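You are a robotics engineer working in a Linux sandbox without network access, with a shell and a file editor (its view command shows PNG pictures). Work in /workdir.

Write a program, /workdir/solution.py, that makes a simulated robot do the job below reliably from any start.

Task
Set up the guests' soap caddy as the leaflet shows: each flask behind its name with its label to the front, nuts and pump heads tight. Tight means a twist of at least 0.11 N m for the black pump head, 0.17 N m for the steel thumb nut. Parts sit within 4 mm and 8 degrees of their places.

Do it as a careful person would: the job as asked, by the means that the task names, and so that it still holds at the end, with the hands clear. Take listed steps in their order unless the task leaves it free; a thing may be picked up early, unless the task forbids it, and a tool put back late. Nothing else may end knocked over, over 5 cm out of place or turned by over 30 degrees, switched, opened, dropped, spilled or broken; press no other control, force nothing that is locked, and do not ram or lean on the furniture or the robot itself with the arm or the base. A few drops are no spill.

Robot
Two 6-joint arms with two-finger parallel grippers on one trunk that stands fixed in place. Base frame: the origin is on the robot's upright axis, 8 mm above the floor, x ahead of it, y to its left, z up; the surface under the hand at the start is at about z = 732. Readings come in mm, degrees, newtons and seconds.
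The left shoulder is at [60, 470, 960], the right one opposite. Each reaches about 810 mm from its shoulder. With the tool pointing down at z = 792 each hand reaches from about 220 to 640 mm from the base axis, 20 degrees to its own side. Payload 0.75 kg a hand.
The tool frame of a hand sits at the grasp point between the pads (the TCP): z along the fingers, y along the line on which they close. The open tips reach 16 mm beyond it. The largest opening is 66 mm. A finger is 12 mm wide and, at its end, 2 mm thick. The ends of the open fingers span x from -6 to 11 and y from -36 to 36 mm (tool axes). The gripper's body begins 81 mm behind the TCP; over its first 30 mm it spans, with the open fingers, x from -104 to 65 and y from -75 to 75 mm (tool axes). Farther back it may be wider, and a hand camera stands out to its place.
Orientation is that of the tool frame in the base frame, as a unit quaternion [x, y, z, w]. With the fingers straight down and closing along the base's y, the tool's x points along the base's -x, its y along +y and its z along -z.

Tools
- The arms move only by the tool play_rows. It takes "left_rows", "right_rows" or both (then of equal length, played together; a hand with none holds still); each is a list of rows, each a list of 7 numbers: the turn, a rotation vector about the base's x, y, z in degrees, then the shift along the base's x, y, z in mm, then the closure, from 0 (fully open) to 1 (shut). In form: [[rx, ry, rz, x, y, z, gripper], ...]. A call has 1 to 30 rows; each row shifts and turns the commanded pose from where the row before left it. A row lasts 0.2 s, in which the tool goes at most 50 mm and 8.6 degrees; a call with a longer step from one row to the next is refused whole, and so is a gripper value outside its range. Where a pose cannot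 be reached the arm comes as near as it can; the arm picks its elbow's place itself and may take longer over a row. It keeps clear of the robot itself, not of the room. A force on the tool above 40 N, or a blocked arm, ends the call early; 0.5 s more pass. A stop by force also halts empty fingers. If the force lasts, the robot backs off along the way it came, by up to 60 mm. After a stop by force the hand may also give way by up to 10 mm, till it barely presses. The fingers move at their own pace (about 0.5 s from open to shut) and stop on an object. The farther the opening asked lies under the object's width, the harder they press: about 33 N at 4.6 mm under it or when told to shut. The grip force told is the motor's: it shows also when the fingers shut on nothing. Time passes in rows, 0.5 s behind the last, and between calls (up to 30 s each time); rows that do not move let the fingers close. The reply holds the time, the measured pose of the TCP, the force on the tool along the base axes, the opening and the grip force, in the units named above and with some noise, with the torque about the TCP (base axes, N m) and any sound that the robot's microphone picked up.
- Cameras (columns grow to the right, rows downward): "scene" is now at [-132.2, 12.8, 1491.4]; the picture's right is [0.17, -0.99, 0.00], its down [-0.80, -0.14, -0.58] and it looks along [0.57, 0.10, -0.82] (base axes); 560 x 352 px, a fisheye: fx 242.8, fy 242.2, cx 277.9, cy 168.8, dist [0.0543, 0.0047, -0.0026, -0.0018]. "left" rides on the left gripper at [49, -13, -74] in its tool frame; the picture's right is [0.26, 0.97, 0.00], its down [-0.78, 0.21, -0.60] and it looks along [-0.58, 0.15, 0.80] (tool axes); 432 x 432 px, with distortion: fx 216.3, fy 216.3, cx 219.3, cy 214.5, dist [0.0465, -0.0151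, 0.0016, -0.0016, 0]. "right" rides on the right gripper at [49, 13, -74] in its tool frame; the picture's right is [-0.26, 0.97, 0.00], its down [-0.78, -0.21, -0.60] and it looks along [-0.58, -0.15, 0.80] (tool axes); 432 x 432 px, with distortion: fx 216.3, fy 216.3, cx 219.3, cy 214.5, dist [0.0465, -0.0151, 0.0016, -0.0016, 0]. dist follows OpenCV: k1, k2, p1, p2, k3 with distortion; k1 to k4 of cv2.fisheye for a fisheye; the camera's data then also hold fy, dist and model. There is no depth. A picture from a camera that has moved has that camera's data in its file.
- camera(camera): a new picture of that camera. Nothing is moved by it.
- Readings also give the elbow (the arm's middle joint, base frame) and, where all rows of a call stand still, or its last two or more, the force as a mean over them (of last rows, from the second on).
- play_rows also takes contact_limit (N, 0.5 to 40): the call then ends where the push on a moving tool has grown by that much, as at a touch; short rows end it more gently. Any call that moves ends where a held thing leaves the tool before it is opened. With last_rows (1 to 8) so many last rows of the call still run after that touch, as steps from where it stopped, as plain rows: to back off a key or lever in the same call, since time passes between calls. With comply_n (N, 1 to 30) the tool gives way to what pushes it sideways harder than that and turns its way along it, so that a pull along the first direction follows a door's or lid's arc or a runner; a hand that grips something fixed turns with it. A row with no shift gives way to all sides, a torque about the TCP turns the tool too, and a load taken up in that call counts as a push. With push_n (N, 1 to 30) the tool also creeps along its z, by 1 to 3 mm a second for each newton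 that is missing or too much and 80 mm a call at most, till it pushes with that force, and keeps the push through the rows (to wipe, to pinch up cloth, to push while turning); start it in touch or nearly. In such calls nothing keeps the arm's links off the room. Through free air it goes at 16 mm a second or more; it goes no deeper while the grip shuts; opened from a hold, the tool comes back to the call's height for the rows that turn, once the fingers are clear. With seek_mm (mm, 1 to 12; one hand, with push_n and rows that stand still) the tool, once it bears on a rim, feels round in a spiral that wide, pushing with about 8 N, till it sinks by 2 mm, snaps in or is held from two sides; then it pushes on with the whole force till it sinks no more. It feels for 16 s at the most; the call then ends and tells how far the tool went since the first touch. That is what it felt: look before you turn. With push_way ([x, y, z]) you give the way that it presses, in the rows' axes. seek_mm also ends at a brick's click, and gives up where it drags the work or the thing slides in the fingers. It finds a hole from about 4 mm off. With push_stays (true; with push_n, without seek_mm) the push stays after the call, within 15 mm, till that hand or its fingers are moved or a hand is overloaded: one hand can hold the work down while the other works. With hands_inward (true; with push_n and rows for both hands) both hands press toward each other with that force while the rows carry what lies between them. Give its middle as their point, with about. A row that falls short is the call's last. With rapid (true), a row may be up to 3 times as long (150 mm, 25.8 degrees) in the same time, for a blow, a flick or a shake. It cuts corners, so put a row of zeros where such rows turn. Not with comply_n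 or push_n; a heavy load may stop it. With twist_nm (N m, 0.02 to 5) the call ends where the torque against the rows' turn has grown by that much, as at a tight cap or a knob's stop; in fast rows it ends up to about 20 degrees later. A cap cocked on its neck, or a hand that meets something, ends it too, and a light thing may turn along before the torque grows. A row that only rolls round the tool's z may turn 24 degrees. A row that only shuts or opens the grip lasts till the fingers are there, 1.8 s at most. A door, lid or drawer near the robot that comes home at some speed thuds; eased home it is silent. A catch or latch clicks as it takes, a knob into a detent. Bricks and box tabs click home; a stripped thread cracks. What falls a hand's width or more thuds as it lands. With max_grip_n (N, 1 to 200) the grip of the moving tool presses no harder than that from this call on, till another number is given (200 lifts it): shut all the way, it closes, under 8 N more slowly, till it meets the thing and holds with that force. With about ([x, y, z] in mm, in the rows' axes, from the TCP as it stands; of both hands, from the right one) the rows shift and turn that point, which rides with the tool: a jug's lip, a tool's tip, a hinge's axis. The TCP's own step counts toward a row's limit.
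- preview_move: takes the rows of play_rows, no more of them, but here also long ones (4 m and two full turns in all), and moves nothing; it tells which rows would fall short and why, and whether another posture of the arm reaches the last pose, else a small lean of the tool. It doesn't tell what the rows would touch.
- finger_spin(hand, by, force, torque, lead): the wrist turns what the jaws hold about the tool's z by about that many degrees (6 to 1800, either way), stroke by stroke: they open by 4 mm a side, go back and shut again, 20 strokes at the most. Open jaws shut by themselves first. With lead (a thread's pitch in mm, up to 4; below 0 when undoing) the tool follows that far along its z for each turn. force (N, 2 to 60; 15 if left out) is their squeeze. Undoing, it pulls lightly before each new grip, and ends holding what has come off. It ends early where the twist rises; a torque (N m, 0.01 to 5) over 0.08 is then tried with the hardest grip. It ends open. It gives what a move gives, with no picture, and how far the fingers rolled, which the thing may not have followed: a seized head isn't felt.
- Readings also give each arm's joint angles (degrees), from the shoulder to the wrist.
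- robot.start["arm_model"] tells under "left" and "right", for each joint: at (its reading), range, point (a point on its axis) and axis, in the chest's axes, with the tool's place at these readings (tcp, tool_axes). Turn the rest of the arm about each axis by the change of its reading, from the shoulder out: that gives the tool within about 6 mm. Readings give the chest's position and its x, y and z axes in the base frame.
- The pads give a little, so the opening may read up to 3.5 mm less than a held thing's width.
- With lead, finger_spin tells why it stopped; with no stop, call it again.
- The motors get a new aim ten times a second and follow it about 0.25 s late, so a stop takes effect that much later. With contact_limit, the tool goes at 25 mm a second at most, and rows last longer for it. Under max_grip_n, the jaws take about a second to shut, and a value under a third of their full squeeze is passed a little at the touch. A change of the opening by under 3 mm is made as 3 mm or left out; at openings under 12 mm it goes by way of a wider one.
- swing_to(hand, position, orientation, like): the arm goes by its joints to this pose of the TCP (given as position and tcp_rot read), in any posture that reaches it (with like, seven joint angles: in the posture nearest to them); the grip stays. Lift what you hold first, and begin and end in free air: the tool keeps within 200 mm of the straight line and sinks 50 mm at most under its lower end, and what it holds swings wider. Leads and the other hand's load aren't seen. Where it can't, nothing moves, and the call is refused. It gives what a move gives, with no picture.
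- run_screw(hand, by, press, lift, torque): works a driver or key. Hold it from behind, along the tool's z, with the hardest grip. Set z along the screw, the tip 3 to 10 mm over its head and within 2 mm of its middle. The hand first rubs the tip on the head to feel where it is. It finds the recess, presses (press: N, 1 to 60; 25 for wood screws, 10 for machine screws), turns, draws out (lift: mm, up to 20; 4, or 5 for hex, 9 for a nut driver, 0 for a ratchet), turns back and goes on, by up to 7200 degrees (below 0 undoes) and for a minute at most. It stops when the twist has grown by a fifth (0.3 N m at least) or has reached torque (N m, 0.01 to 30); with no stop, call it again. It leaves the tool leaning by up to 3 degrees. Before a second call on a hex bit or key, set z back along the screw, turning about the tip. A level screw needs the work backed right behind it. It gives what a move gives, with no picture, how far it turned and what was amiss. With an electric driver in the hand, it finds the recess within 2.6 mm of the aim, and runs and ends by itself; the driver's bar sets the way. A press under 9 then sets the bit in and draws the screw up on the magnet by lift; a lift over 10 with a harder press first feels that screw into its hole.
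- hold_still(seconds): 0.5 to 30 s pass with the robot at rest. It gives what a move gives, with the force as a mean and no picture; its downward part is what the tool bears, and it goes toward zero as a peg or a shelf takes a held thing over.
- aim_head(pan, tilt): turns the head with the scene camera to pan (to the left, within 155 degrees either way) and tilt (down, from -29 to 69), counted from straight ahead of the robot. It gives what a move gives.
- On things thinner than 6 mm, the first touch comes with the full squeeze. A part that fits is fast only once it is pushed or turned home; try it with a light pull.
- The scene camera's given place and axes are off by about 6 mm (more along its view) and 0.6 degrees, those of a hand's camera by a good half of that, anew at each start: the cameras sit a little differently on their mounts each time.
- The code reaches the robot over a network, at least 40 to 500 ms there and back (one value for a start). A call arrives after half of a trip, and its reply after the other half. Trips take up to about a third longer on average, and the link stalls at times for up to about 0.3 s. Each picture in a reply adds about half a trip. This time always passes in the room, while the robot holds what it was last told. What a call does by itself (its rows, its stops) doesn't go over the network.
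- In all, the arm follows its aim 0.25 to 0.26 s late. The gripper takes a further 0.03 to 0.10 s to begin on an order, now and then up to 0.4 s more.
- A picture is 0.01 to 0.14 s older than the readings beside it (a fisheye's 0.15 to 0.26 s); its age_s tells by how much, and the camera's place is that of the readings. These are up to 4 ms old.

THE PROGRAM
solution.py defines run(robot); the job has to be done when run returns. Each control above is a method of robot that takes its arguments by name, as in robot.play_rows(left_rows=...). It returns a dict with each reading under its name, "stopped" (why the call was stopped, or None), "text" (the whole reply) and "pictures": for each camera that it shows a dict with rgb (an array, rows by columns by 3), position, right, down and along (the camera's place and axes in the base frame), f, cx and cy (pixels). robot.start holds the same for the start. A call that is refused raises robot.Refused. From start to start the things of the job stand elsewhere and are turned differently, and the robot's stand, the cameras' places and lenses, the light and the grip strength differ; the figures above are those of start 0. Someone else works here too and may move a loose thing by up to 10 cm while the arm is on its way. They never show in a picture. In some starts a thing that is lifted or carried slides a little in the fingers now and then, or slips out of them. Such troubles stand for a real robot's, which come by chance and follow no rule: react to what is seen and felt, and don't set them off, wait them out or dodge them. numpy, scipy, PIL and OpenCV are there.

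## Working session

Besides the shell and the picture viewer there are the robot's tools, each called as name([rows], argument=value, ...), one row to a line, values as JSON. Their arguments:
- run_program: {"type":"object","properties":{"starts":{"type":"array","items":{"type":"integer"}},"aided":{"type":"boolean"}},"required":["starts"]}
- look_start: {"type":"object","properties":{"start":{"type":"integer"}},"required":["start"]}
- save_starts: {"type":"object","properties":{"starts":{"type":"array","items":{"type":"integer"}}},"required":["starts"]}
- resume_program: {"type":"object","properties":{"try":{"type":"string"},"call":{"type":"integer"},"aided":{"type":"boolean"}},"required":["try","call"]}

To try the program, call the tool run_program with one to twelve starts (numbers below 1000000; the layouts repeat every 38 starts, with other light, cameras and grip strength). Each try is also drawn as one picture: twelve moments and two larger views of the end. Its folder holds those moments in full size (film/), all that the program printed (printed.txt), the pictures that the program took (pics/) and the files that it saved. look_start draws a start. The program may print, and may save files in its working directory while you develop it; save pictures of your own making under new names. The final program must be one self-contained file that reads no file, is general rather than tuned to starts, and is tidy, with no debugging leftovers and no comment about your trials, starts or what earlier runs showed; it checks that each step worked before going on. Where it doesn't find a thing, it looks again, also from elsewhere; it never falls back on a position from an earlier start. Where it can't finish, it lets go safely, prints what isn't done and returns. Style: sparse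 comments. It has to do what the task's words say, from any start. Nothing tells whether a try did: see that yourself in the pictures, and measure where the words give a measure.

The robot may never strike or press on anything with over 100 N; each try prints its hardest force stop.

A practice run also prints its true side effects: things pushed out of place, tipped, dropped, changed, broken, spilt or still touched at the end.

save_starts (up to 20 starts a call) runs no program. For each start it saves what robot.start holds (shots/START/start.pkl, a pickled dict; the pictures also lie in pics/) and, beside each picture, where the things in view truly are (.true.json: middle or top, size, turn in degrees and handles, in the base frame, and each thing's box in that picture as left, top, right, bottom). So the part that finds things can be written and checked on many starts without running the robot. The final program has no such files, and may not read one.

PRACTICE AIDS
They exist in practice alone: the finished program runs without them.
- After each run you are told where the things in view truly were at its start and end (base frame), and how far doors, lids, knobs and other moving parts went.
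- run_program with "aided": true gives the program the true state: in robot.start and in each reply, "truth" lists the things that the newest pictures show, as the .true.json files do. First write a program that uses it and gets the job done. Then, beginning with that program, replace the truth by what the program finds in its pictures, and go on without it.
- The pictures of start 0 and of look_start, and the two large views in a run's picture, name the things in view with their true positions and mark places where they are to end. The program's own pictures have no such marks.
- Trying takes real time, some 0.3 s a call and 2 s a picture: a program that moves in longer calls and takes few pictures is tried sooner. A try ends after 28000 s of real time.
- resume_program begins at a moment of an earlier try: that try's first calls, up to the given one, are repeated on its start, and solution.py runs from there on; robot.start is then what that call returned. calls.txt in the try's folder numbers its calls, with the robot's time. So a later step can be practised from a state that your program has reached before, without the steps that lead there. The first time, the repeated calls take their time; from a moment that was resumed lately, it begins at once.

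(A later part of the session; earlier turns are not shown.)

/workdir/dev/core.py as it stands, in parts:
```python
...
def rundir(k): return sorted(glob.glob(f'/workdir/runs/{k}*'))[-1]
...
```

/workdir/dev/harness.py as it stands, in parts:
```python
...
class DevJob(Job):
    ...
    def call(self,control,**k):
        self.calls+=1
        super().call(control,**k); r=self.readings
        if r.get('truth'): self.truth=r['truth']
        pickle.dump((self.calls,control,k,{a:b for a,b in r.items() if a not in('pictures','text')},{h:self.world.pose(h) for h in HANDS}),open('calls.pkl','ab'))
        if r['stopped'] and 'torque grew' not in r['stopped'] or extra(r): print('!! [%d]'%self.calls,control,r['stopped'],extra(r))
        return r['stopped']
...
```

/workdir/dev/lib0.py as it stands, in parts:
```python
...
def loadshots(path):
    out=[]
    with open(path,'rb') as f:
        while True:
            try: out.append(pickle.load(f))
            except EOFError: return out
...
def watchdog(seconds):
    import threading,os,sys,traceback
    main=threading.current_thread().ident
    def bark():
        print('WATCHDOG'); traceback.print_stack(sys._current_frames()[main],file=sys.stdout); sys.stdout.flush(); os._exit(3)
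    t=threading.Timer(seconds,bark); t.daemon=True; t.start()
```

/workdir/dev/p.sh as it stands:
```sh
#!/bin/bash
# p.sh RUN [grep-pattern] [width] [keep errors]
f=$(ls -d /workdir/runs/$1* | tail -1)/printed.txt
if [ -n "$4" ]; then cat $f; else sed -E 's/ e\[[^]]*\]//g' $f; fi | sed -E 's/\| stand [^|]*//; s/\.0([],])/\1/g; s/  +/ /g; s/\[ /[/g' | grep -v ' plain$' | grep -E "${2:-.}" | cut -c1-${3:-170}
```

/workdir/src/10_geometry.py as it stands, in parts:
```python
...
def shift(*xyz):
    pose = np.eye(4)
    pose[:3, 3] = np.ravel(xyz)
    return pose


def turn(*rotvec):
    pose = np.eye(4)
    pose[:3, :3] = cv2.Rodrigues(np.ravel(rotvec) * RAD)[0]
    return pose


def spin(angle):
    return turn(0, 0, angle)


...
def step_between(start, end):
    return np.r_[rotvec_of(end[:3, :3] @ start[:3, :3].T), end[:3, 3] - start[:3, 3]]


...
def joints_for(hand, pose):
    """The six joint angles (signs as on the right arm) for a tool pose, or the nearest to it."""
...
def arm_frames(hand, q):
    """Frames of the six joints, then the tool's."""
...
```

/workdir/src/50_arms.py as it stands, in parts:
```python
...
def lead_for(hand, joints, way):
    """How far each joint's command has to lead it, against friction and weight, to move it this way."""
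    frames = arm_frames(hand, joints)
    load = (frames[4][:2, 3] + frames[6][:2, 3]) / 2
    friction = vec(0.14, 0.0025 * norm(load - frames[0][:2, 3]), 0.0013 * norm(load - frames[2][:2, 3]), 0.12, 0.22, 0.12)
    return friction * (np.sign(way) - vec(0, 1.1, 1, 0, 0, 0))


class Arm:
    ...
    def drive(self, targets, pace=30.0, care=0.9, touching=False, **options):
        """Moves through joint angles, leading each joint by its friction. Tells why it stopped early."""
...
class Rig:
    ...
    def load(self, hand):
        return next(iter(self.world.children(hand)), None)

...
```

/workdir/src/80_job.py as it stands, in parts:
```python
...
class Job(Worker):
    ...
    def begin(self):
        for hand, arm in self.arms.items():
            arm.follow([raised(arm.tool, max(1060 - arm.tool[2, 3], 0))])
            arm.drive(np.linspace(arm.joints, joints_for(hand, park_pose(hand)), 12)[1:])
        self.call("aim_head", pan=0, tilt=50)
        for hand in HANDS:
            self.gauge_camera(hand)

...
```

run_program(starts=[380,384,386,34,397,413])

```text
start 380: the program ran to its end; ended at 68 s after 38 calls; force stops 0; side effects: none; picture: runs/039_start380/film.png
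truly, at the start (base frame, mm): black bottle caddy middle [545.0, -6.0, 804.0], turned 71.0 degrees; steel drip dish middle [381.0, 387.0, 738.0], turned 140.0 degrees; teal shampoo flask middle [495.0, 306.0, 802.0], turned 75.0 degrees; pink conditioner flask middle [522.0, 392.0, 802.0], turned 15.0 degrees; orange shower gel flask middle [496.0, 178.0, 802.0], turned -94.0 degrees; silver lock plate middle [365.0, 10.0, 748.0], turned -116.0 degrees; steel thumb nut middle [313.0, -194.0, 739.0], turned -121.0 degrees; steel thumb nut middle [336.0, -274.0, 739.0], turned -95.0 degrees; black pump head middle [503.0, -253.0, 820.0], turned -114.0 degrees; black pump head middle [478.0, -309.0, 820.0], turned -114.0 degrees; black pump head middle [453.0, -366.0, 820.0], turned -114.0 degrees; grey plate rest middle [365.0, 10.0, 738.0], turned -116.0 degrees; grey drying stand middle [484.0, -312.0, 788.0], turned -114.0 degrees
truly, at the end (base frame, mm): black bottle caddy middle [545.0, -6.0, 804.0], turned 71.0 degrees; steel drip dish middle [381.0, 387.0, 738.0], turned 140.0 degrees; teal shampoo flask middle [495.0, 306.0, 802.0], turned 75.0 degrees; pink conditioner flask middle [522.0, 392.0, 802.0], turned 15.0 degrees; orange shower gel flask middle [496.0, 178.0, 802.0], turned -94.0 degrees; silver lock plate middle [365.0, 10.0, 748.0], turned -116.0 degrees; steel thumb nut middle [313.0, -194.0, 739.0], turned -121.0 degrees; black pump head middle [503.0, -253.0, 820.0], turned -114.0 degrees; black pump head middle [478.0, -309.0, 820.0], turned -114.0 degrees; black pump head middle [453.0, -366.0, 820.0], turned -114.0 degrees; grey drying stand middle [484.0, -312.0, 788.0], turned -114.0 degrees; grey plate rest middle [365.0, 10.0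, 738.0], turned -116.0 degrees

start 384: the program ran to its end; ended at 73 s after 38 calls; force stops 0; side effects: none; picture: runs/039_start384/film.png
truly, at the start (base frame, mm): black bottle caddy middle [415.0, 8.0, 822.0], turned -74.0 degrees; steel drip dish middle [337.0, 338.0, 756.0], turned -99.0 degrees; teal shampoo flask middle [514.0, 197.0, 820.0], turned -97.0 degrees; pink conditioner flask middle [452.0, 298.0, 820.0], turned 95.0 degrees; orange shower gel flask middle [424.0, 204.0, 820.0], turned 28.0 degrees; silver lock plate middle [251.0, 21.0, 766.0], turned -104.0 degrees; steel thumb nut middle [304.0, -217.0, 757.0], turned -136.0 degrees; steel thumb nut middle [413.0, -330.0, 757.0], turned -102.0 degrees; black pump head middle [546.0, -212.0, 838.0], turned -115.0 degrees; black pump head middle [520.0, -268.0, 838.0], turned -115.0 degrees; black pump head middle [494.0, -324.0, 838.0], turned -115.0 degrees; grey drying stand middle [526.0, -271.0, 806.0], turned -115.0 degrees; grey plate rest middle [251.0, 21.0, 756.0], turned -104.0 degrees; notebook middle [740.0, -324.0, 756.0], turned -7.0 degrees
truly, at the end (base frame, mm): black bottle caddy middle [415.0, 8.0, 822.0], turned -74.0 degrees; steel drip dish middle [337.0, 338.0, 756.0], turned -99.0 degrees; teal shampoo flask middle [514.0, 197.0, 820.0], turned -97.0 degrees; pink conditioner flask middle [452.0, 298.0, 820.0], turned 95.0 degrees; orange shower gel flask middle [424.0, 204.0, 820.0], turned 28.0 degrees; silver lock plate middle [251.0, 21.0, 766.0], turned -104.0 degrees; steel thumb nut middle [304.0, -217.0, 757.0], turned -136.0 degrees; steel thumb nut middle [413.0, -330.0, 757.0], turned -102.0 degrees; black pump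 head middle [546.0, -212.0, 838.0], turned -115.0 degrees; black pump head middle [520.0, -268.0, 838.0], turned -115.0 degrees; black pump head middle [494.0, -324.0, 838.0], turned -115.0 degrees; grey drying stand middle [526.0, -271.0, 806.0], turned -115.0 degrees; grey plate rest middle [251.0, 21.0, 756.0], turned -104.0 degrees; soap caddy leaflet middle [694.0, 186.0, 882.0], turned -101.0 degrees

start 386: the program ran to its end; ended at 73 s after 38 calls; force stops 0; side effects: none; picture: runs/039_start386/film.png
truly, at the start (base frame, mm): black bottle caddy middle [459.0, -42.0, 822.0], turned -86.0 degrees; steel drip dish middle [274.0, 228.0, 756.0], turned 81.0 degrees; teal shampoo flask middle [571.0, 275.0, 820.0], turned -102.0 degrees; pink conditioner flask middle [429.0, 322.0, 820.0], turned 54.0 degrees; orange shower gel flask middle [538.0, 150.0, 820.0], turned -75.0 degrees; silver lock plate middle [269.0, -27.0, 766.0], turned -117.0 degrees; steel thumb nut middle [278.0, -186.0, 756.0], turned -107.0 degrees; steel thumb nut middle [345.0, -320.0, 756.0], turned -129.0 degrees; black pump head middle [443.0, -293.0, 838.0], turned -71.0 degrees; black pump head middle [463.0, -352.0, 838.0], turned -71.0 degrees; black pump head middle [482.0, -438.0, 769.0], turned -100.0 degrees; grey drying stand middle [470.0, -350.0, 806.0], turned -71.0 degrees; grey plate rest middle [269.0, -27.0, 756.0], turned -117.0 degrees
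truly, at the end (base frame, mm): black bottle caddy middle [459.0, -42.0, 822.0], turned -86.0 degrees; steel drip dish middle [274.0, 228.0, 756.0], turned 81.0 degrees; teal shampoo flask middle [571.0, 275.0, 820.0], turned -102.0 degrees; pink conditioner flask middle [429.0, 322.0, 820.0], turned 54.0 degrees; orange shower gel flask middle [538.0, 150.0, 820.0], turned -75.0 degrees; silver lock plate middle [269.0, -27.0, 766.0], turned -117.0 degrees; steel thumb nut middle [278.0, -186.0, 756.0], turned -107.0 degrees; black pump head middle [443.0, -293.0, 838.0], turned -71.0 degrees; black pump head middle [463.0, -352.0, 838.0], turned -71.0 degrees; black pump head middle [482.0, -438.0, 769.0], turned -100.0 degrees; grey drying stand middle [470.0, -350.0, 806.0], turned -71.0 degrees; grey plate rest middle [269.0, -27.0, 756.0], turned -117.0 degrees; soap caddy leaflet middle [750.0, 306.0, 881.0], turned -98.0 degrees

start 34: the program ran to its end; ended at 71 s after 38 calls; force stops 0; side effects: none; picture: runs/039_start34/film.png
truly, at the start (base frame, mm): black bottle caddy middle [417.0, 27.0, 810.0], turned -89.0 degrees; steel drip dish middle [554.0, 308.0, 744.0], turned 65.0 degrees; teal shampoo flask middle [431.0, 326.0, 808.0], turned -109.0 degrees; pink conditioner flask middle [525.0, 449.0, 808.0], turned -116.0 degrees; orange shower gel flask middle [331.0, 259.0, 808.0], turned 41.0 degrees; silver lock plate middle [239.0, 15.0, 754.0], turned -93.0 degrees; steel thumb nut middle [443.0, -138.0, 745.0], turned -40.0 degrees; steel thumb nut middle [347.0, -292.0, 745.0], turned -5.0 degrees; black pump head middle [426.0, -210.0, 826.0], turned -86.0 degrees; black pump head middle [430.0, -271.0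, 826.0], turned -86.0 degrees; black pump head middle [434.0, -333.0, 826.0], turned -86.0 degrees; grey drying stand middle [437.0, -271.0, 794.0], turned -86.0 degrees; grey plate rest middle [239.0, 15.0, 744.0], turned -93.0 degrees
truly, at the end (base frame, mm): black bottle caddy middle [417.0, 27.0, 810.0], turned -89.0 degrees; steel drip dish middle [554.0, 308.0, 744.0], turned 65.0 degrees; teal shampoo flask middle [431.0, 326.0, 808.0], turned -109.0 degrees; pink conditioner flask middle [525.0, 449.0, 808.0], turned -116.0 degrees; orange shower gel flask middle [331.0, 259.0, 808.0], turned 41.0 degrees; silver lock plate middle [239.0, 15.0, 754.0], turned -93.0 degrees; steel thumb nut middle [443.0, -138.0, 745.0], turned -40.0 degrees; black pump head middle [426.0, -210.0, 826.0], turned -86.0 degrees; black pump head middle [430.0, -271.0, 826.0], turned -86.0 degrees; black pump head middle [434.0, -333.0, 826.0], turned -86.0 degrees; grey drying stand middle [437.0, -271.0, 794.0], turned -86.0 degrees; grey plate rest middle [239.0, 15.0, 744.0], turned -93.0 degrees; notebook middle [715.0, -291.0, 744.0], turned -10.0 degrees

start 397: the program ran to its end; ended at 72 s after 38 calls; force stops 0; side effects: none; picture: runs/039_start397/film.png
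truly, at the start (base frame, mm): black bottle caddy middle [370.0, -61.0, 823.0], turned -84.0 degrees; steel drip dish middle [293.0, 333.0, 757.0], turned 66.0 degrees; teal shampoo flask middle [396.0, 265.0, 821.0], turned -105.0 degrees; pink conditioner flask middle [454.0, 357.0, 821.0], turned 134.0 degrees; orange shower gel flask middle [476.0, 154.0, 821.0], turned -72.0 degrees; silver lock plate middle [224.0, -126.0, 767.0], turned -92.0 degrees; steel thumb nut middle [407.0, -250.0, 758.0], turned 24.0 degrees; black pump head middle [503.0, -247.0, 839.0], turned -94.0 degrees; black pump head middle [498.0, -309.0, 839.0], turned -94.0 degrees; black pump head middle [465.0, -376.0, 776.0], turned 114.0 degrees; grey drying stand middle [505.0, -309.0, 807.0], turned -94.0 degrees; grey plate rest middle [224.0, -126.0, 757.0], turned -92.0 degrees; soap caddy leaflet middle [639.0, 240.0, 883.0], turned -98.0 degrees
truly, at the end (base frame, mm): black bottle caddy middle [370.0, -61.0, 823.0], turned -84.0 degrees; steel drip dish middle [293.0, 333.0, 757.0], turned 66.0 degrees; teal shampoo flask middle [396.0, 265.0, 821.0], turned -105.0 degrees; pink conditioner flask middle [454.0, 357.0, 821.0], turned 134.0 degrees; orange shower gel flask middle [476.0, 154.0, 821.0], turned -72.0 degrees; silver lock plate middle [224.0, -126.0, 767.0], turned -92.0 degrees; steel thumb nut middle [407.0, -250.0, 758.0], turned 24.0 degrees; black pump head middle [503.0, -247.0, 839.0], turned -94.0 degrees; black pump head middle [498.0, -309.0, 839.0], turned -94.0 degrees; black pump head middle [465.0, -376.0, 776.0], turned 114.0 degrees; grey drying stand middle [505.0, -309.0, 807.0], turned -94.0 degrees; grey plate rest middle [224.0, -126.0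, 757.0], turned -92.0 degrees; soap caddy leaflet middle [639.0, 240.0, 883.0], turned -98.0 degrees; notebook middle [703.0, -400.0, 756.0], turned -9.0 degrees

start 413: the program ran to its end; ended at 66 s after 38 calls; force stops 0; side effects: none; picture: runs/039_start413/film.png
truly, at the start (base frame, mm): black bottle caddy middle [342.0, -9.0, 811.0], turned -91.0 degrees; steel drip dish middle [469.0, 21.0, 745.0], turned -114.0 degrees; teal shampoo flask middle [306.0, 337.0, 809.0], turned 30.0 degrees; pink conditioner flask middle [369.0, 459.0, 809.0], turned -35.0 degrees; orange shower gel flask middle [378.0, 179.0, 809.0], turned -104.0 degrees; silver lock plate middle [197.0, -15.0, 755.0], turned -75.0 degrees; steel thumb nut middle [385.0, -185.0, 746.0], turned 129.0 degrees; steel thumb nut middle [305.0, -299.0, 746.0], turned -11.0 degrees; black pump head middle [373.0, -273.0, 827.0], turned -82.0 degrees; black pump head middle [382.0, -335.0, 827.0], turned -82.0 degrees; black pump head middle [391.0, -396.0, 827.0], turned -82.0 degrees; grey drying stand middle [389.0, -334.0, 795.0], turned -82.0 degrees; grey plate rest middle [197.0, -15.0, 745.0], turned -75.0 degrees
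truly, at the end (base frame, mm): black bottle caddy middle [342.0, -9.0, 811.0], turned -91.0 degrees; steel drip dish middle [469.0, 21.0, 745.0], turned -114.0 degrees; teal shampoo flask middle [306.0, 337.0, 809.0], turned 30.0 degrees; pink conditioner flask middle [369.0, 459.0, 809.0], turned -35.0 degrees; orange shower gel flask middle [378.0, 179.0, 809.0], turned -104.0 degrees; silver lock plate middle [197.0, -15.0, 755.0], turned -75.0 degrees; steel thumb nut middle [385.0, -185.0, 746.0], turned 129.0 degrees; steel thumb nut middle [305.0, -299.0, 746.0], turned -11.0 degrees; black pump head middle [373.0, -273.0, 827.0], turned -82.0 degrees; black pump head middle [382.0, -335.0, 827.0], turned -82.0 degrees; black pump head middle [391.0, -396.0, 827.0], turned -82.0 degrees; grey drying stand middle [389.0, -334.0, 795.0], turned -82.0 degrees; soap caddy leaflet middle [616.0, 371.0, 870.0], turned -89.0 degrees; grey plate rest middle [197.0, -15.0, 745.0], turned -75.0 degrees; notebook middle [706.0, -345.0, 744.0], turned -7.0 degrees
```

```bash
cd /workdir; python3 - <<'EOF'
import sys; sys.path.insert(0,'dev')
from core import *
np.set_printoptions(precision=2)
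for d in sorted(glob.glob('runs/039*')):
    L=pickle.load(open(d+'/fr.pkl','rb'))
    for h in HANDS:
        P=[l[1][h] for l in L if l[0]==1]; M=[l[1][h] for l in L if l[0]==-1]; F=[];G=[]
        for p,m in zip(P,M):
            f=((p[0]-p[1])-(m[0]-m[1]))/2; g=((p[0]-p[1])+(m[0]-m[1]))/2; q=(p[1]+m[1])/2
            f0=(lead_for(h,q,1)-lead_for(h,q,-1))/2
            F.append(f/f0); G.append((g-lead_for(h,q,0))/f0)
        print(d[-3:],h[0],'f',np.mean(F,0),'sd',np.std(F,0),'g',np.mean(G,0),np.std(G,0)[1:3])
for d in ('runs/039_start380','runs/039_start386'):
  L=pickle.load(open(d+'/fr.pkl','rb')); i=[k for k,l in enumerate(L) if l[0]=='fine'][12]
  for l in L[i-1:i+12]:
    c,q,_=l[1]['right']; c0,q0,_=L[i-1][1]['right']; print(c-c0,q-q0,c-q)
EOF
```

```text
t34 l f [0.54 1.05 0.88 1.14 0.88 0.05] sd [0.66 0.09 0.32 1.09 0.32 1.75] g [ -4.01   1.17   0.25  13.23  -0.56 -14.19] [0.47 1.25]
t34 r f [ 1.02  1.23  0.51  3.55  1.4  -1.61] sd [0.4  0.23 0.31 2.04 0.47 2.9 ] g [  3.5    1.36   1.07 -13.05  -1.87  14.84] [0.72 1.06]
380 l f [ 1.98  1.36  0.77 -0.75  0.53  3.13] sd [0.97 0.26 0.65 2.51 1.26 2.48] g [ -4.38   1.36   0.81  16.46  -1.54 -17.26] [0.61 1.83]
380 r f [-0.1   1.15  0.71  3.79  0.87 -1.87] sd [0.47 0.11 0.45 2.72 0.51 2.77] g [  2.34   1.5   -0.32 -10.43  -0.95  10.47] [0.31 1.33]
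384 l f [1.19 1.12 0.46 0.79 1.07 1.67] sd [0.62 0.19 0.34 0.57 1.02 0.44] g [ -4.03   1.55  -0.16  14.8   -0.84 -16.92] [0.76 1.27]
384 r f [0.69 1.09 0.73 0.67 1.12 1.08] sd [1.59 0.09 0.53 1.34 0.68 2.91] g [ 0.42  1.34  0.15 -4.42 -0.08  3.81] [0.61 0.84]
386 l f [0.95 1.35 0.48 0.34 1.06 1.59] sd [0.46 0.18 0.16 2.03 0.24 2.6 ] g [ -3.86   1.41   0.49  14.93  -1.49 -14.67] [0.63 0.91]
386 r f [0.95 1.14 0.74 2.54 1.53 0.94] sd [0.31 0.13 0.23 0.67 0.18 1.  ] g [ 1.91  1.29  0.48 -8.17 -0.59  8.68] [0.58 0.67]
397 l f [0.76 1.19 0.78 1.   0.62 0.61] sd [0.74 0.16 0.18 0.87 0.13 1.46] g [ -3.73   1.69   0.99  17.18  -2.32 -17.33] [0.76 0.95]
397 r f [ 0.74  1.21  0.74  3.09  1.18 -0.82] sd [0.23 0.08 0.23 0.78 0.65 1.33] g [ 2.53  1.08  0.08 -6.87  0.6   6.36] [0.53 0.52]
413 l f [ 0.64  1.02  0.98 -0.11  0.96  0.73] sd [0.44 0.08 0.31 0.97 0.45 1.45] g [ -5.03   1.84   0.36  17.19  -2.35 -19.32] [0.94 0.71]
413 r f [ 0.4   1.22  0.73  3.04  1.1  -1.53] sd [1.07 0.27 0.53 1.41 0.73 1.6 ] g [ 2.27  0.96  0.04 -7.7   1.11  8.17] [0.36 0.91]
[0. 0. 0. 0. 0. 0.] [0. 0. 0. 0. 0. 0.] [ 0.03 -1.23 -1.58 -2.66 -0.23  2.19]
[0.07 0.35 0.14 0.07 0.1  0.07] [-0.01  0.05 -0.32 -0.33 -0.18 -0.05] [ 0.11 -0.93 -1.12 -2.26  0.05  2.31]
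[0.14 0.7  0.28 0.14 0.2  0.14] [ 0.01 -0.   -0.23 -0.15 -0.39 -0.01] [ 0.16 -0.52 -1.06 -2.37  0.35  2.34]
[0.21 1.05 0.42 0.21 0.3  0.21] [-0.07  0.03 -0.36  0.43 -0.13 -0.69] [ 0.31 -0.21 -0.79 -2.87  0.2   3.09]
[0.28 1.4  0.56 0.28 0.4  0.28] [-0.03  0.03 -0.36 -0.78 -0.24  0.9 ] [ 0.34  0.14 -0.66 -1.6   0.4   1.58]
[0.35 1.75 0.7  0.35 0.5  0.35] [-0.04  0.03 -0.23 -0.82 -0.21  1.08] [ 0.42  0.49 -0.64 -1.49  0.48  1.47]
[0.42 2.1  0.84 0.42 0.6  0.42] [-0.08  0.25 -0.27  0.41 -0.04 -0.38] [ 0.53  0.63 -0.46 -2.64  0.41  3.  ]
[0.49 2.45 0.98 0.49 0.7  0.49] [ 0.02  0.56 -0.23  0.02  0.01  0.17] [ 0.5   0.66 -0.37 -2.18  0.45  2.51]
[0.56 2.8  1.12 0.56 0.8  0.56] [ 0.01  0.89 -0.    0.26  0.23  0.32] [ 0.58  0.69 -0.45 -2.36  0.33  2.44]
[0.63 3.15 1.26 0.63 0.9  0.63] [ 0.14  1.23  0.26 -0.06  0.33  0.63] [ 0.52  0.69 -0.57 -1.97  0.33  2.2 ]
[0.7 3.5 1.4 0.7 1.  0.7] [ 0.14  1.54  0.53  1.2   0.13 -0.48] [ 0.59  0.73 -0.7  -3.15  0.63  3.38]
[0.77 3.85 1.54 0.77 1.1  0.77] [ 0.16  2.    0.51  1.05  0.13 -0.28] [ 0.64  0.62 -0.55 -2.94  0.74  3.25]
[0.84 4.2  1.68 0.84 1.2  0.84] [0.3  2.39 0.48 0.75 0.46 0.1 ] [ 0.57  0.59 -0.38 -2.57  0.51  2.93]
[0. 0. 0. 0. 0. 0.] [0. 0. 0. 0. 0. 0.] [ 0.26 -2.   -0.63 -2.45 -0.1   2.4 ]
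[0.07 0.35 0.14 0.07 0.1  0.07] [-0.01 -0.01  0.02 -0.01 -0.2   0.13] [ 0.34 -1.65 -0.51 -2.37  0.2   2.34]
[0.14 0.7  0.28 0.14 0.2  0.14] [ 0.01  0.01 -0.01 -0.28 -0.13  0.34] [ 0.39 -1.31 -0.35 -2.03  0.23  2.21]
[0.21 1.05 0.42 0.21 0.3  0.21] [ 0.09  0.03 -0.04 -0.56 -0.1   0.75] [ 0.38 -0.99 -0.17 -1.68  0.3   1.86]
[0.28 1.4  0.56 0.28 0.4  0.28] [ 0.21 -0.01  0.04 -0.8   0.03  1.19] [ 0.33 -0.6  -0.12 -1.37  0.27  1.5 ]
[0.35 1.75 0.7  0.35 0.5  0.35] [ 0.32 -0.    0.37  0.04  0.2   0.58] [ 0.28 -0.25 -0.3  -2.14  0.2   2.17]
[0.42 2.1  0.84 0.42 0.6  0.42] [ 0.32  0.03  0.37 -0.08  0.32  0.92] [ 0.36  0.07 -0.16 -1.95  0.18  1.9 ]
[0.49 2.45 0.98 0.49 0.7  0.49] [ 0.36 -0.    0.71 -0.6   0.04  1.67] [ 0.39  0.45 -0.36 -1.36  0.55  1.23]
[0.56 2.8  1.12 0.56 0.8  0.56] [0.39 0.23 0.73 0.21 0.07 0.74] [ 0.43  0.57 -0.24 -2.1   0.63  2.22]
[0.63 3.15 1.26 0.63 0.9  0.63] [0.5  0.52 0.83 0.16 0.32 0.93] [ 0.38  0.62 -0.2  -1.98  0.48  2.11]
[0.7 3.5 1.4 0.7 1.  0.7] [ 0.7   0.89  1.19 -0.71  0.23  2.01] [ 0.26  0.61 -0.42 -1.04  0.67  1.1 ]
[0.77 3.85 1.54 0.77 1.1  0.77] [ 0.72  1.4   1.13 -0.08  0.73  1.72] [ 0.3   0.45 -0.23 -1.6   0.27  1.45]
[0.84 4.2  1.68 0.84 1.2  0.84] [0.72 1.61 1.33 0.78 0.59 0.64] [ 0.38  0.59 -0.28 -2.39  0.51  2.6 ]
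```

```bash
cd /workdir; python3 - <<'EOF'
import sys; sys.path.insert(0,'dev')
from core import *
np.set_printoptions(precision=2)
for d in ('runs/039_start380','runs/039_start386'):
  L=pickle.load(open(d+'/fr.pkl','rb')); i=[k for k,l in enumerate(L) if l[0]=='fine'][12]
  for l in L[i-1:i+12]:
    c,q,r=l[1]['right']; c0,q0,r0=L[i-1][1]['right']; print(np.delete(np.array(r)-r0,2),step_between(arm_frames('right',q0)[-1],arm_frames('right',q)[-1]))
  print(q,r)
C=loadshots('runs/039_start380/calls.pkl'); print(C[0][3]); print(C[1][3]['left_position'],C[1][3]['left_tcp_rot'])
S=loadshots(rundir('038_start384')+'/shots.pkl'); print({k:np.array(v).tolist() for k,v in S[3]['pic'].items() if k in('position','right','along')})
EOF
```

```text
[0. 0. 0. 0. 0. 0.] [0. 0. 0. 0. 0. 0.]
[ 0.   0.  -0.2 -0.5 -0.3  0.2] [-0.1  -0.54  0.17  1.7   0.4   2.4 ]
[ 0.   0.  -0.3  0.  -0.3 -0.1] [ 0.17 -0.59  0.15  1.5   1.    2.8 ]
[ 0.   0.  -0.4  0.5 -0.1 -0.7] [ 0.08 -0.4   0.27  1.5   0.7   2.6 ]
[-0.1  0.  -0.4 -0.3 -0.2  0.5] [ 0.26 -0.58 -0.3   2.3  -0.1   3.2 ]
[ 0.   0.  -0.2 -0.4 -0.3  0.7] [ 0.28 -0.43 -0.42  1.9  -0.5   2.2 ]
[ 0.   0.2 -0.2  0.4 -0.1 -0.3] [ 0.1   0.02  0.05  1.2   0.3  -0.6 ]
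[ 0.   0.4 -0.2  0.2 -0.1  0.1] [-0.02  0.36 -0.1   0.9   0.7  -4.3 ]
[ 0.   0.8 -0.1  0.4  0.3  0.2] [ -0.07   1.18  -0.34  -0.3    0.1  -10.1 ]
[0.2 1.1 0.3 0.  0.3 0.5] [ -0.43   1.74  -0.34  -1.7    0.4  -15.8 ]
[ 0.2  1.5  0.5  1.2  0.2 -0.5] [ -0.33   2.34   0.03  -3.2    1.7  -21.  ]
[ 0.2  1.9  0.5  1.2  0.2 -0.4] [ -0.5    2.72  -0.04  -3.1    1.8  -25.7 ]
[0.3 2.3 0.5 0.8 0.4 0. ] [ -0.82   3.29  -0.14  -4.     2.2  -30.3 ]
[ 26.83  25.63  85.97 -13.52  22.81  15.66] [26.8, 25.7, 0.0, 85.9, -13.5, 22.8, 15.5]
[0. 0. 0. 0. 0. 0.] [0. 0. 0. 0. 0. 0.]
[ 0.   0.   0.  -0.1 -0.2  0.1] [ 0.18 -0.12 -0.04  0.3   0.2   0.4 ]
[ 0.   0.   0.  -0.4 -0.2  0.4] [ 0.07 -0.14 -0.09  0.4  -0.    0.4 ]
[ 0.1  0.   0.  -0.6 -0.2  0.8] [ 0.12 -0.14 -0.19  0.3   0.5   0.4 ]
[ 0.2  0.   0.  -0.7  0.1  1. ] [ 0.14  0.02 -0.31 -0.6   1.   -0.1 ]
[0.3 0.  0.3 0.1 0.3 0.4] [ 0.19  0.66 -0.11 -3.1   2.2  -3.3 ]
[ 0.3  0.   0.3 -0.1  0.3  0.9] [ 0.26  0.82 -0.33 -3.2   1.8  -3.9 ]
[ 0.4  0.   0.6 -0.4  0.1  1.4] [ 0.35  0.84 -0.53 -3.8   1.5  -5.3 ]
[0.4 0.2 0.6 0.2 0.1 0.6] [ 0.24  1.19 -0.18 -4.5   2.6  -8.2 ]
[ 0.5  0.5  0.8 -0.1  0.2  1.1] [  0.03   1.78  -0.23  -5.7    3.1  -12.7 ]
[ 0.7  0.9  1.1 -0.6  0.2  1.8] [ -0.22   2.25  -0.44  -7.1    3.5  -18.8 ]
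[0.7 1.4 1.2 0.  0.6 1.6] [ -0.36   3.26  -0.56  -8.3    3.7  -25.2 ]
[0.7 1.6 1.3 0.8 0.6 0.6] [ -0.51   3.61  -0.11  -9.4    4.5  -28.8 ]
[ 27.02  25.63  85.88 -13.7   22.81  15.99] [27.0, 25.7, 0.0, 85.8, -13.7, 22.9, 16.0]
{'stopped': None, 'time': 1.4, 'left_position': [279.1, 78.8, 1056.2], 'left_tcp_rot': [0.001, 1.0, 0.007, -0.004], 'left_wrist_force': [-2.1, 4.0, -2.7], 'left_mean force': [-2.2, 3.96, -2.58], 'left_torque': [-0.17, -0.14, -0.01], 'left_grip_width': 65.9, 'left_grip_force': 0.1, 'left_joint angles': [60.7, 18.8, 0.0, 65.2, 0.0, 96.9, 60.6], 'left_elbow': [135.1, 336.9, 1224.8], 'right_position': [312.0, -166.8, 1101.1], 'right_tcp_rot': [-0.001, 1.0, -0.005, -0.006], 'right_wrist_force': [-1.5, -0.1, -0.5], 'right_mean force': [-0.16, 0.04, 0.59], 'right_torque': [0.0, -0.04, -0.01], 'right_grip_width': 65.9, 'right_grip_force': 0.0, 'right_joint angles': [50.2, 8.3, 0.0, 71.6, 0.2, 101.0, 50.1], 'right_elbow': [124.9, -392.0, 1247.9], "left joints allow a turn about the tool's z of": [230.0, -110.0], "right joints allow a turn about the tool's z of": [120.0, -220.0], 'chest position': [0.1, 0.0, 960.1], 'chest axes': [[1.0, 0.0, 0.0], [0.0, 1.0, 0.0], [0.0, 0.0, 1.0]], 'head pan, tilt': [-5.6, 61.1]}
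[279.0, 79.6, 1061.5] [0.001, 1.0, 0.006, -0.003]
{'position': [241.6, 104.2, 1152.5], 'right': [-0.0806, 0.996, 0.0388], 'along': [0.4807, 0.0729, -0.8739]}
```

```bash
cd /workdir; cat > solution.py <<'EOF'
import sys; sys.path.insert(0,'/workdir/dev')
from harness import *
def run(robot):
    watchdog(900); job=DevJob(robot); w=job.world; job.begin(); log=[]
    for h,(x,y,z,lean) in zip(HANDS,((420,230,1000,0),(560,200,1000,38))):
        a=job.arms[h]; a.drive(np.linspace(a.joints,joints_for(h,shift(x,y*SIDE[h],z)@spin(-30*SIDE[h])@turn(0,-lean,0)@DOWNWARD),10)[1:])
    def go(tag,rows):
        if rows is None: job.call('hold_still',seconds=.5)
        else: job.call('play_rows',**{h+'_rows':[[*map(float,r*vec(SIDE[h],1,SIDE[h],1,SIDE[h],1)),0.] for r in np.array(rows,float)] for h in HANDS})
        log.append((tag,rows,{k:v for k,v in job.readings.items() if k!='pictures'}))
    Z=[0]*6
    go('down',[[0,0,0,0,0,-10]]*3+[Z]*2)
    for i in range(6): go('hold',None)
    for i in range(6): go('zero',[Z]*3)
    for i in range(10): go('tiny',[[0,0,0,0,0,-.1]]+[Z]*2)
    for i in range(14): go('2mm',[[0,0,0,0,0,-2]]+[Z]*2)
    for i in range(12): go('2mm1',[[0,0,0,0,0,-2]])
    for i in range(8): go('2mm slow',[[0,0,0,0,0,-.25]]*8+[Z]*2)
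    for i in range(10): go('up',[[0,0,0,0,0,4]]+[Z]*2)
    pickle.dump(log,open('fr.pkl','wb'))
EOF
```

```text
(no output)
```

run_program(starts=[380])

```text
start 380: the program ran to its end; ended at 110 s after 76 calls; force stops 0; side effects: none; picture: runs/040_start380/film.png
truly, at the start (base frame, mm): black bottle caddy middle [545.0, -6.0, 804.0], turned 71.0 degrees; steel drip dish middle [381.0, 387.0, 738.0], turned 140.0 degrees; teal shampoo flask middle [495.0, 306.0, 802.0], turned 75.0 degrees; pink conditioner flask middle [522.0, 392.0, 802.0], turned 15.0 degrees; orange shower gel flask middle [496.0, 178.0, 802.0], turned -94.0 degrees; silver lock plate middle [365.0, 10.0, 748.0], turned -116.0 degrees; steel thumb nut middle [313.0, -194.0, 739.0], turned -121.0 degrees; steel thumb nut middle [336.0, -274.0, 739.0], turned -95.0 degrees; black pump head middle [503.0, -253.0, 820.0], turned -114.0 degrees; black pump head middle [478.0, -309.0, 820.0], turned -114.0 degrees; black pump head middle [453.0, -366.0, 820.0], turned -114.0 degrees; grey plate rest middle [365.0, 10.0, 738.0], turned -116.0 degrees; grey drying stand middle [484.0, -312.0, 788.0], turned -114.0 degrees
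truly, at the end (base frame, mm): black bottle caddy middle [545.0, -6.0, 804.0], turned 71.0 degrees; steel drip dish middle [381.0, 387.0, 738.0], turned 140.0 degrees; teal shampoo flask middle [495.0, 306.0, 802.0], turned 75.0 degrees; pink conditioner flask middle [522.0, 392.0, 802.0], turned 15.0 degrees; orange shower gel flask middle [496.0, 178.0, 802.0], turned -94.0 degrees; silver lock plate middle [365.0, 10.0, 748.0], turned -116.0 degrees; black pump head middle [503.0, -253.0, 820.0], turned -114.0 degrees; black pump head middle [478.0, -309.0, 820.0], turned -114.0 degrees; black pump head middle [453.0, -366.0, 820.0], turned -114.0 degrees; grey drying stand middle [484.0, -312.0, 788.0], turned -114.0 degrees; grey plate rest middle [365.0, 10.0, 738.0], turned -116.0 degrees; notebook middle [789.0, -345.0, 738.0], turned -12.0 degrees; soap caddy leaflet middle [745.0, 367.0, 864.0], turned -100.0 degrees
```

```bash
cd /workdir; python3 - <<'EOF'
import sys; sys.path.insert(0,'dev')
from core import *
np.set_printoptions(precision=1,formatter={'float':lambda x:f'{x:.1f}'})
L=pickle.load(open(sorted(glob.glob('runs/*'))[-1]+'/fr.pkl','rb'))
def P(r,h): return shift(r[h+'_position'])@turn(Rotation.from_quat(r[h+'_tcp_rot']).as_rotvec(degrees=True))
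c=0
for tag,rows,r in L[1:]:
    c+=np.sum(rows,0)[5] if rows else 0
    print(tag,*[str(step_between(P(L[0][2],h),P(r,h))-vec(0,0,0,0,0,c))+' '+str(np.round(r.get(h+'_mean force',r[h+'_wrist_force'])).astype(int)) for h in HANDS])
EOF
```

```text
hold [0.0 0.0 0.0 0.0 0.0 0.0] [ 2 -1  4] [0.0 0.0 0.0 0.0 0.0 0.0] [2 1 3]
hold [0.0 0.0 0.0 0.0 0.0 0.0] [ 2 -1  4] [0.0 0.0 0.0 0.0 0.0 0.0] [2 1 3]
hold [0.0 0.0 0.0 0.0 0.0 0.0] [ 2 -1  4] [0.0 0.0 0.0 -0.1 0.0 0.0] [2 1 3]
hold [0.0 0.0 0.0 0.0 0.0 0.0] [ 2 -1  3] [0.0 0.0 0.0 -0.1 0.0 0.0] [2 1 3]
hold [0.0 0.0 0.0 0.0 0.0 0.0] [ 1 -1  4] [0.0 0.0 0.0 -0.1 0.0 -0.1] [2 1 3]
hold [0.0 0.0 0.0 0.0 0.0 0.0] [ 1 -1  4] [0.0 0.0 0.0 -0.1 0.0 -0.1] [2 1 3]
zero [0.0 0.0 0.0 0.0 0.0 0.0] [ 1 -1  4] [0.0 0.0 0.0 -0.1 0.0 -0.1] [2 1 3]
zero [0.0 0.0 0.0 0.0 0.0 0.0] [ 2 -1  4] [0.0 0.0 0.0 -0.1 0.0 -0.1] [2 1 4]
zero [0.0 0.0 0.0 0.0 0.0 0.0] [ 1 -1  3] [0.0 0.0 0.0 -0.1 0.0 -0.1] [2 1 3]
zero [0.0 0.1 -0.0 0.0 0.0 0.0] [ 1 -1  4] [0.0 0.0 0.0 -0.1 0.0 -0.1] [2 1 3]
zero [0.0 0.1 -0.0 0.0 0.0 0.0] [ 1 -1  4] [0.0 0.0 0.0 -0.1 0.0 -0.1] [2 1 3]
zero [0.0 0.1 -0.0 0.0 0.0 0.0] [ 1 -1  3] [0.0 0.0 0.0 -0.1 0.0 -0.1] [2 1 3]
tiny [0.2 0.2 -0.0 -0.8 0.5 -1.0] [ 2 -1  3] [0.0 0.0 0.0 -0.3 0.2 -1.0] [2 1 3]
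tiny [0.1 0.1 -0.1 -1.0 0.7 -2.0] [ 2 -2  3] [0.0 0.0 0.0 -0.3 0.2 -0.9] [2 1 3]
tiny [0.1 0.1 -0.1 -1.0 0.7 -1.9] [ 2 -2  3] [0.0 0.0 0.0 -0.3 0.2 -0.8] [2 1 3]
tiny [0.1 0.1 -0.1 -1.0 0.7 -1.8] [ 2 -2  3] [-0.0 -0.0 0.1 -0.4 0.5 -1.7] [2 1 3]
tiny [0.1 0.1 -0.1 -1.0 0.7 -1.7] [ 2 -1  3] [-0.0 -0.0 0.1 -0.5 0.4 -1.8] [2 1 3]
tiny [0.1 0.1 -0.1 -1.0 0.7 -1.6] [ 2 -2  3] [-0.0 -0.0 0.1 -0.4 0.1 -2.0] [1 1 3]
tiny [0.1 0.1 -0.1 -1.0 0.7 -1.5] [ 2 -2  3] [-0.1 0.1 0.1 -0.9 0.0 -3.1] [2 1 3]
tiny [0.1 0.1 -0.1 -1.0 0.7 -1.4] [ 1 -1  3] [-0.1 0.1 0.1 -0.9 0.0 -3.0] [2 1 3]
tiny [0.1 0.1 -0.1 -1.0 0.7 -1.3] [ 1 -1  3] [-0.1 0.1 0.1 -1.0 0.0 -2.9] [1 1 3]
tiny [0.1 0.1 -0.1 -1.0 0.7 -1.3] [ 1 -1  3] [-0.1 0.1 0.2 -1.1 0.4 -3.8] [-1  0  2]
2mm [0.0 0.1 -0.1 -0.4 0.5 -0.1] [ 2 -1  3] [-0.1 0.1 0.1 -0.5 0.7 -2.5] [1 0 3]
2mm [0.0 -0.0 -0.1 -0.8 0.5 0.3] [ 2 -1  3] [0.1 -0.1 0.2 0.1 0.8 -1.4] [2 1 3]
2mm [0.0 0.1 -0.1 -0.5 0.6 0.1] [ 1 -1  4] [0.1 -0.1 0.2 0.2 1.0 -1.5] [1 1 3]
2mm [0.0 -0.0 -0.1 -0.6 0.6 0.3] [ 2 -1  3] [0.1 -0.1 0.2 0.2 0.9 -1.1] [2 1 3]
2mm [0.1 0.1 -0.1 -1.2 1.0 -1.0] [ 1 -1  3] [-0.0 -0.0 0.1 0.0 0.9 -2.3] [2 1 3]
2mm [0.1 0.1 -0.1 -0.7 0.8 -0.4] [0 0 3] [-0.0 -0.0 0.1 0.3 1.1 -1.2] [2 1 3]
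2mm [0.0 -0.0 -0.1 -0.6 0.5 0.0] [ 2 -1  3] [0.1 -0.0 0.2 0.2 0.9 -1.8] [2 1 4]
2mm [0.0 -0.0 -0.1 -0.8 0.6 0.5] [ 1 -1  3] [0.1 -0.1 0.2 -0.2 1.0 -1.9] [2 1 3]
2mm [0.0 -0.0 -0.1 -0.5 0.6 0.2] [ 1 -1  3] [-0.1 0.0 0.2 0.2 1.1 -3.6] [0 0 3]
2mm [0.0 -0.0 -0.1 -0.7 0.9 0.8] [ 1 -1  3] [0.0 0.1 0.3 0.2 0.6 -3.9] [1 1 3]
2mm [-0.0 -0.0 -0.0 -0.7 0.8 0.3] [ 1 -1  3] [0.1 -0.0 0.2 0.7 0.5 -2.8] [1 1 3]
2mm [0.0 -0.0 -0.1 -0.3 0.6 0.5] [ 1 -1  4] [0.1 -0.0 0.2 -0.1 0.2 -2.6] [2 1 3]
2mm [0.1 -0.0 -0.1 -0.9 1.0 -0.4] [ 1 -2  3] [0.1 -0.0 0.2 -0.4 0.0 -3.2] [2 1 3]
2mm [0.0 -0.0 -0.1 -0.5 0.5 1.0] [ 1 -1  3] [0.1 -0.1 0.2 -0.5 0.0 -2.1] [1 1 3]
2mm1 [0.0 0.1 -0.1 -0.2 0.4 1.0] [ 1 -1  4] [0.0 0.2 0.2 -0.4 0.2 -3.4] [1 0 3]
2mm1 [0.0 0.1 -0.0 -0.2 0.5 0.4] [ 1 -2  3] [0.1 -0.0 0.2 -0.5 0.3 -2.7] [1 1 3]
2mm1 [-0.0 -0.0 -0.0 -0.5 0.6 0.7] [2 0 3] [0.1 -0.0 0.2 -0.7 -0.1 -2.0] [1 1 2]
2mm1 [-0.0 -0.0 -0.0 -0.3 0.2 -0.7] [ 2 -2  4] [0.1 -0.0 0.2 -0.2 0.2 -2.6] [1 2 3]
2mm1 [-0.0 -0.0 -0.0 -0.1 0.8 0.1] [ 2 -1  4] [0.1 -0.1 0.2 0.0 0.4 -2.4] [2 1 4]
2mm1 [-0.0 -0.0 -0.0 0.1 0.3 -0.4] [ 1 -1  3] [0.1 -0.0 0.2 0.2 0.5 -1.3] [1 1 3]
2mm1 [-0.0 -0.0 -0.0 -0.2 0.4 -0.2] [ 2 -2  4] [0.1 -0.1 0.2 0.3 0.5 -1.8] [1 1 3]
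2mm1 [-0.0 -0.0 -0.0 -0.6 0.6 -0.3] [ 3 -3  3] [0.1 -0.1 0.2 0.0 0.4 -1.6] [2 1 2]
2mm1 [-0.0 -0.0 -0.0 -0.9 0.8 0.4] [ 1 -2  3] [0.1 -0.0 0.2 -0.6 0.2 -1.5] [2 0 3]
2mm1 [-0.0 -0.0 -0.0 -0.4 0.6 0.9] [ 2 -2  2] [0.1 -0.1 0.1 -0.3 0.2 -1.4] [2 2 3]
2mm1 [-0.0 -0.0 -0.0 0.0 0.5 0.0] [ 2 -1  4] [0.1 -0.1 0.1 0.0 0.2 -1.0] [2 2 3]
2mm1 [-0.0 -0.0 -0.0 -0.6 0.8 0.4] [2 0 2] [0.1 -0.0 0.2 -0.5 0.3 -1.7] [1 2 3]
2mm slow [-0.0 -0.0 -0.0 -0.3 0.7 0.0] [ 1 -1  3] [-0.1 0.2 0.2 -0.1 0.1 -4.3] [-1  0  2]
2mm slow [-0.0 -0.0 -0.0 -0.4 0.6 0.6] [ 2 -1  3] [-0.1 0.1 0.1 -0.7 0.1 -3.9] [3 1 3]
2mm slow [0.1 0.1 -0.0 -0.8 0.6 0.3] [ 2 -1  3] [0.0 0.1 0.2 -0.7 -0.1 -2.5] [2 1 3]
2mm slow [0.1 0.1 -0.0 -0.3 0.5 1.2] [1 0 3] [-0.0 -0.0 0.1 -0.5 0.1 -1.4] [3 1 3]
2mm slow [0.1 0.1 -0.0 0.2 0.2 1.2] [ 2 -1  3] [0.1 -0.0 0.1 -0.4 0.2 0.3] [2 1 3]
2mm slow [0.1 0.1 -0.0 -1.2 1.1 1.3] [ 2 -2  3] [-0.0 -0.0 0.1 -0.8 0.0 -0.4] [2 1 3]
2mm slow [0.1 0.1 -0.0 -0.8 0.9 2.1] [ 2 -1  3] [-0.0 -0.0 0.1 -0.8 -0.1 0.1] [0 0 2]
2mm slow [0.1 0.1 -0.0 -1.3 1.3 2.5] [0 0 3] [-0.1 0.1 0.1 -0.7 0.0 0.6] [0 0 2]
up [0.2 0.4 -0.0 -2.2 1.9 -1.6] [-4  2  0] [-0.2 0.3 0.1 -1.6 -0.6 -3.9] [-2 -1  0]
up [0.6 0.9 -0.1 -4.2 3.0 -5.7] [-6  3 -2] [-0.3 0.6 0.1 -2.8 -0.9 -8.9] [-3 -2  0]
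up [0.8 1.1 -0.1 -4.2 3.2 -8.2] [-4  2 -3] [-0.6 1.2 0.2 -3.7 -1.8 -13.4] [-6 -3 -2]
up [0.8 1.3 -0.1 -4.5 3.5 -11.0] [-4  2 -3] [-0.8 1.5 0.1 -4.3 -2.1 -17.4] [-4 -2 -3]
up [0.9 1.4 -0.1 -3.8 3.0 -12.5] [-4  2 -3] [-1.0 2.0 0.2 -5.6 -2.5 -22.5] [-1 -1 -3]
up [1.1 1.6 -0.1 -4.0 3.3 -14.4] [-3  1 -4] [-1.2 2.3 0.3 -5.6 -2.6 -25.2] [-2 -1 -4]
up [1.2 1.8 -0.1 -3.8 3.1 -15.5] [-2  1 -4] [-1.4 2.4 0.3 -5.2 -2.7 -27.2] [ 0 -1 -4]
up [1.4 2.0 -0.1 -4.0 3.3 -17.9] [-1  1 -5] [-1.4 2.4 0.3 -5.1 -2.3 -27.8] [-1 -1 -5]
up [1.4 2.1 -0.1 -3.3 2.7 -19.0] [-1  0 -4] [-1.3 2.5 0.2 -4.1 -2.0 -27.0] [-1 -1 -4]
up [1.4 2.1 -0.1 -2.6 2.6 -18.4] [-1  0 -5] [-1.3 2.4 0.1 -3.9 -2.0 -28.2] [-1 -1 -4]
```

```bash
cd /workdir; dev/p.sh 038_start380 . 190 e | awk '/\[126\] lowered/,/== \[200\]/' | cut -c1-190; dev/p.sh 038_start380 . 190 e | awk '/== \[597\]/,/== \[656\]/'; python3 - <<'EOF'
import sys; sys.path.insert(0,'dev')
from core import *
np.set_printoptions(precision=2)
R=[]
for d in sorted(glob.glob('runs/039*')):
    L=pickle.load(open(d+'/fr.pkl','rb'))
    for h in HANDS:
        P=[l[1][h] for l in L if l[0]==1]; M=[l[1][h] for l in L if l[0]==-1]; r=[]
        for p,m in zip(P,M):
            f=((p[0]-p[1])-(m[0]-m[1]))/2; q=(p[1]+m[1])/2; fr=arm_frames(h,q); load=(fr[4][:2,3]+fr[6][:2,3])/2
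            r.append(np.r_[f,norm(load-fr[0][:2,3]),norm(load-fr[2][:2,3]),norm(fr[2][:2,3]-fr[0][:2,3])])
        R.append(r)
R=np.array(R); print(R.mean(0)); print(R.std(0)[:,:6]); print(R[:,:,1].T/R[:,:,1].mean(0)[:,None])
EOF
```

```text
 [126] lowered dish [0.7 0.5 -0.4 0.1 0. -1. ] [-8.4, -5.2, 3.2] 2.2
#35 [130] left caddy 0.60/1235/0.7 e[0.2 -0.7 -4.5 -3.1] | dish 0.78/182/1.7 e[-1.3 0.8 -11.1 -8.6]
#36 [131] right caddy 0.69/1200/1.8 e[0.3 -0.6 -4.4 -3.1] | dish 0.84/268/3.5 e[-0.6 -0.3 -7.1 -4.6]
 [131] left dish [0.5 0. -179.8 5.3 4.1 3.5]
Setback at the drip dish: the dish does not sit right
** CHECKPOINT 131 t 249.7 cpu 61 recover
** CHECKPOINT 160 t 300.9 cpu 65 recovered
== [160] dish right lean 38 w1.5 to table cost 23.1 [570. -480. 0.] 90 False
#48 [164] right caddy 0.56/1155/2.7 e[0.1 -0.8 -3.9 -3.6] | dish 0.74/288/5.8 e[0.3 0.3 -4.5 -4.4]
#49 [167] right caddy 0.49/1140/1.0 e[0.1 -0.8 -3.9 -3.7] | dish 0.71/328/2.1 e[-0. 0.4 -4.7 -4.6]
#50 [171] right caddy 0.53/1060/1.7 e[0.1 -0.8 -3.8 -3.7] | dish 0.77/231/5.2 e[0.2 0.6 -5.3 -4.9]
!! [179] play_rows stopped in row 2 (right hand): the force on the tool passed its limit at 40 N (the readings are from after the stop); the commanded pose is now the measured one ['right ha
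#51 [182] right caddy 0.65/1260/2.8 e[0.1 -0.8 -4. -3.7] | dish 0.28/298/2.5 e[-1.3 18.7 -4.2 37.2]
Setback at the drip dish: the dish did not come along
** CHECKPOINT 182 t 337.4 cpu 66 recover
 choose dish right [-0.01, -0.08, 0.01, 0.16, -0.08, 0.16] True [595.9 6.6 813.9] e[9.8 23.9 13.6 67.9]
** CHECKPOINT 189 t 349.9 cpu 67 recovered
== [189] dish right lean 38 w1.5 to table cost 5.2 [570. -440. 0.] 45 False
#54 [193] right stand 0.76/120/2.1 | dish 0.00/237/0.7 e[152.9 -1.1 -434. 7.6]
 [196] lowered dish [0.1 0.1 -0.1 -1.2 1. -3.9] [2, 0.2, 2.1] 0.0
#55 [200] right stand 0.79/137/0.4 | dish 0.00/321/0.0 e[153. -5.7 -432.1 -22.6]
== [200] dish right lean 45 w1.5 to caddy cost 6.5 [0. -31.1 10. ] 0 True
== [597] second nut right lean 0 w23 to table cost 3.1 [370. 0. 0.] 0 False
#156 [601] right caddy 0.47/422/3.4 e[0.6 -1.6 -3.5 -3. ] | second 0.03/210/0.9 e[119.8 -40.9 -49.6 -3.2]
Setback at the right thumb nut: the second nut is not where it was
** CHECKPOINT 601 t 1038.2 cpu 101 recover
 choose second nut table [0.32, 0.32] True [351.6 -149. 727.3] e[119.7 -1.4 -2. -3.7]
** CHECKPOINT 627 t 1083.2 cpu 107 recovered
== [627] second nut left lean 38 w23 to caddy cost 1.3 [112. 25.2 143. ] 0 True
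#168 [630] left caddy 0.65/195/1.6 e[-0. -0.1 -4.4 -3.5] | second 0.38/159/2.4 e[119.7 -1.4 -2. -3.7]
Setback at the right thumb nut: the second nut is not where it was
** CHECKPOINT 630 t 1096.0 cpu 108 recover
** CHECKPOINT 656 t 1140.4 cpu 111 recovered
== [656] second nut right lean 10 w23 to caddy cost 0.1 [-112. 25.2 143. ] 0 True
[[  0.06   0.96   0.3    0.2    0.22   0.03 288.93 300.34  11.41]
 [  0.11   1.17   0.25   0.15   0.28   0.14 428.66 294.02 134.64]
 [  0.15   1.35   0.18   0.15   0.28   0.03 530.31 349.53 180.82]
 [  0.14   0.94   0.39   0.27   0.12  -0.04 296.64 305.35   8.73]]
[[0.13 0.16 0.14 0.1  0.09 0.19]
 [0.12 0.12 0.19 0.1  0.13 0.17]
 [0.09 0.11 0.1  0.4  0.14 0.42]
 [0.14 0.11 0.11 0.28 0.18 0.32]]
[[0.88 1.14 1.28 0.95 0.96 0.72 1.16 0.95 0.95 0.94 0.79 1.26]
 [0.95 0.92 1.05 1.03 0.97 1.07 1.2  0.91 1.06 1.11 0.83 0.9 ]
 [0.9  0.99 1.04 0.96 0.82 1.04 1.06 1.01 0.93 1.05 1.1  1.09]
 [0.86 1.09 1.21 0.96 1.02 0.92 1.16 1.01 1.1  1.01 0.77 0.89]]
```

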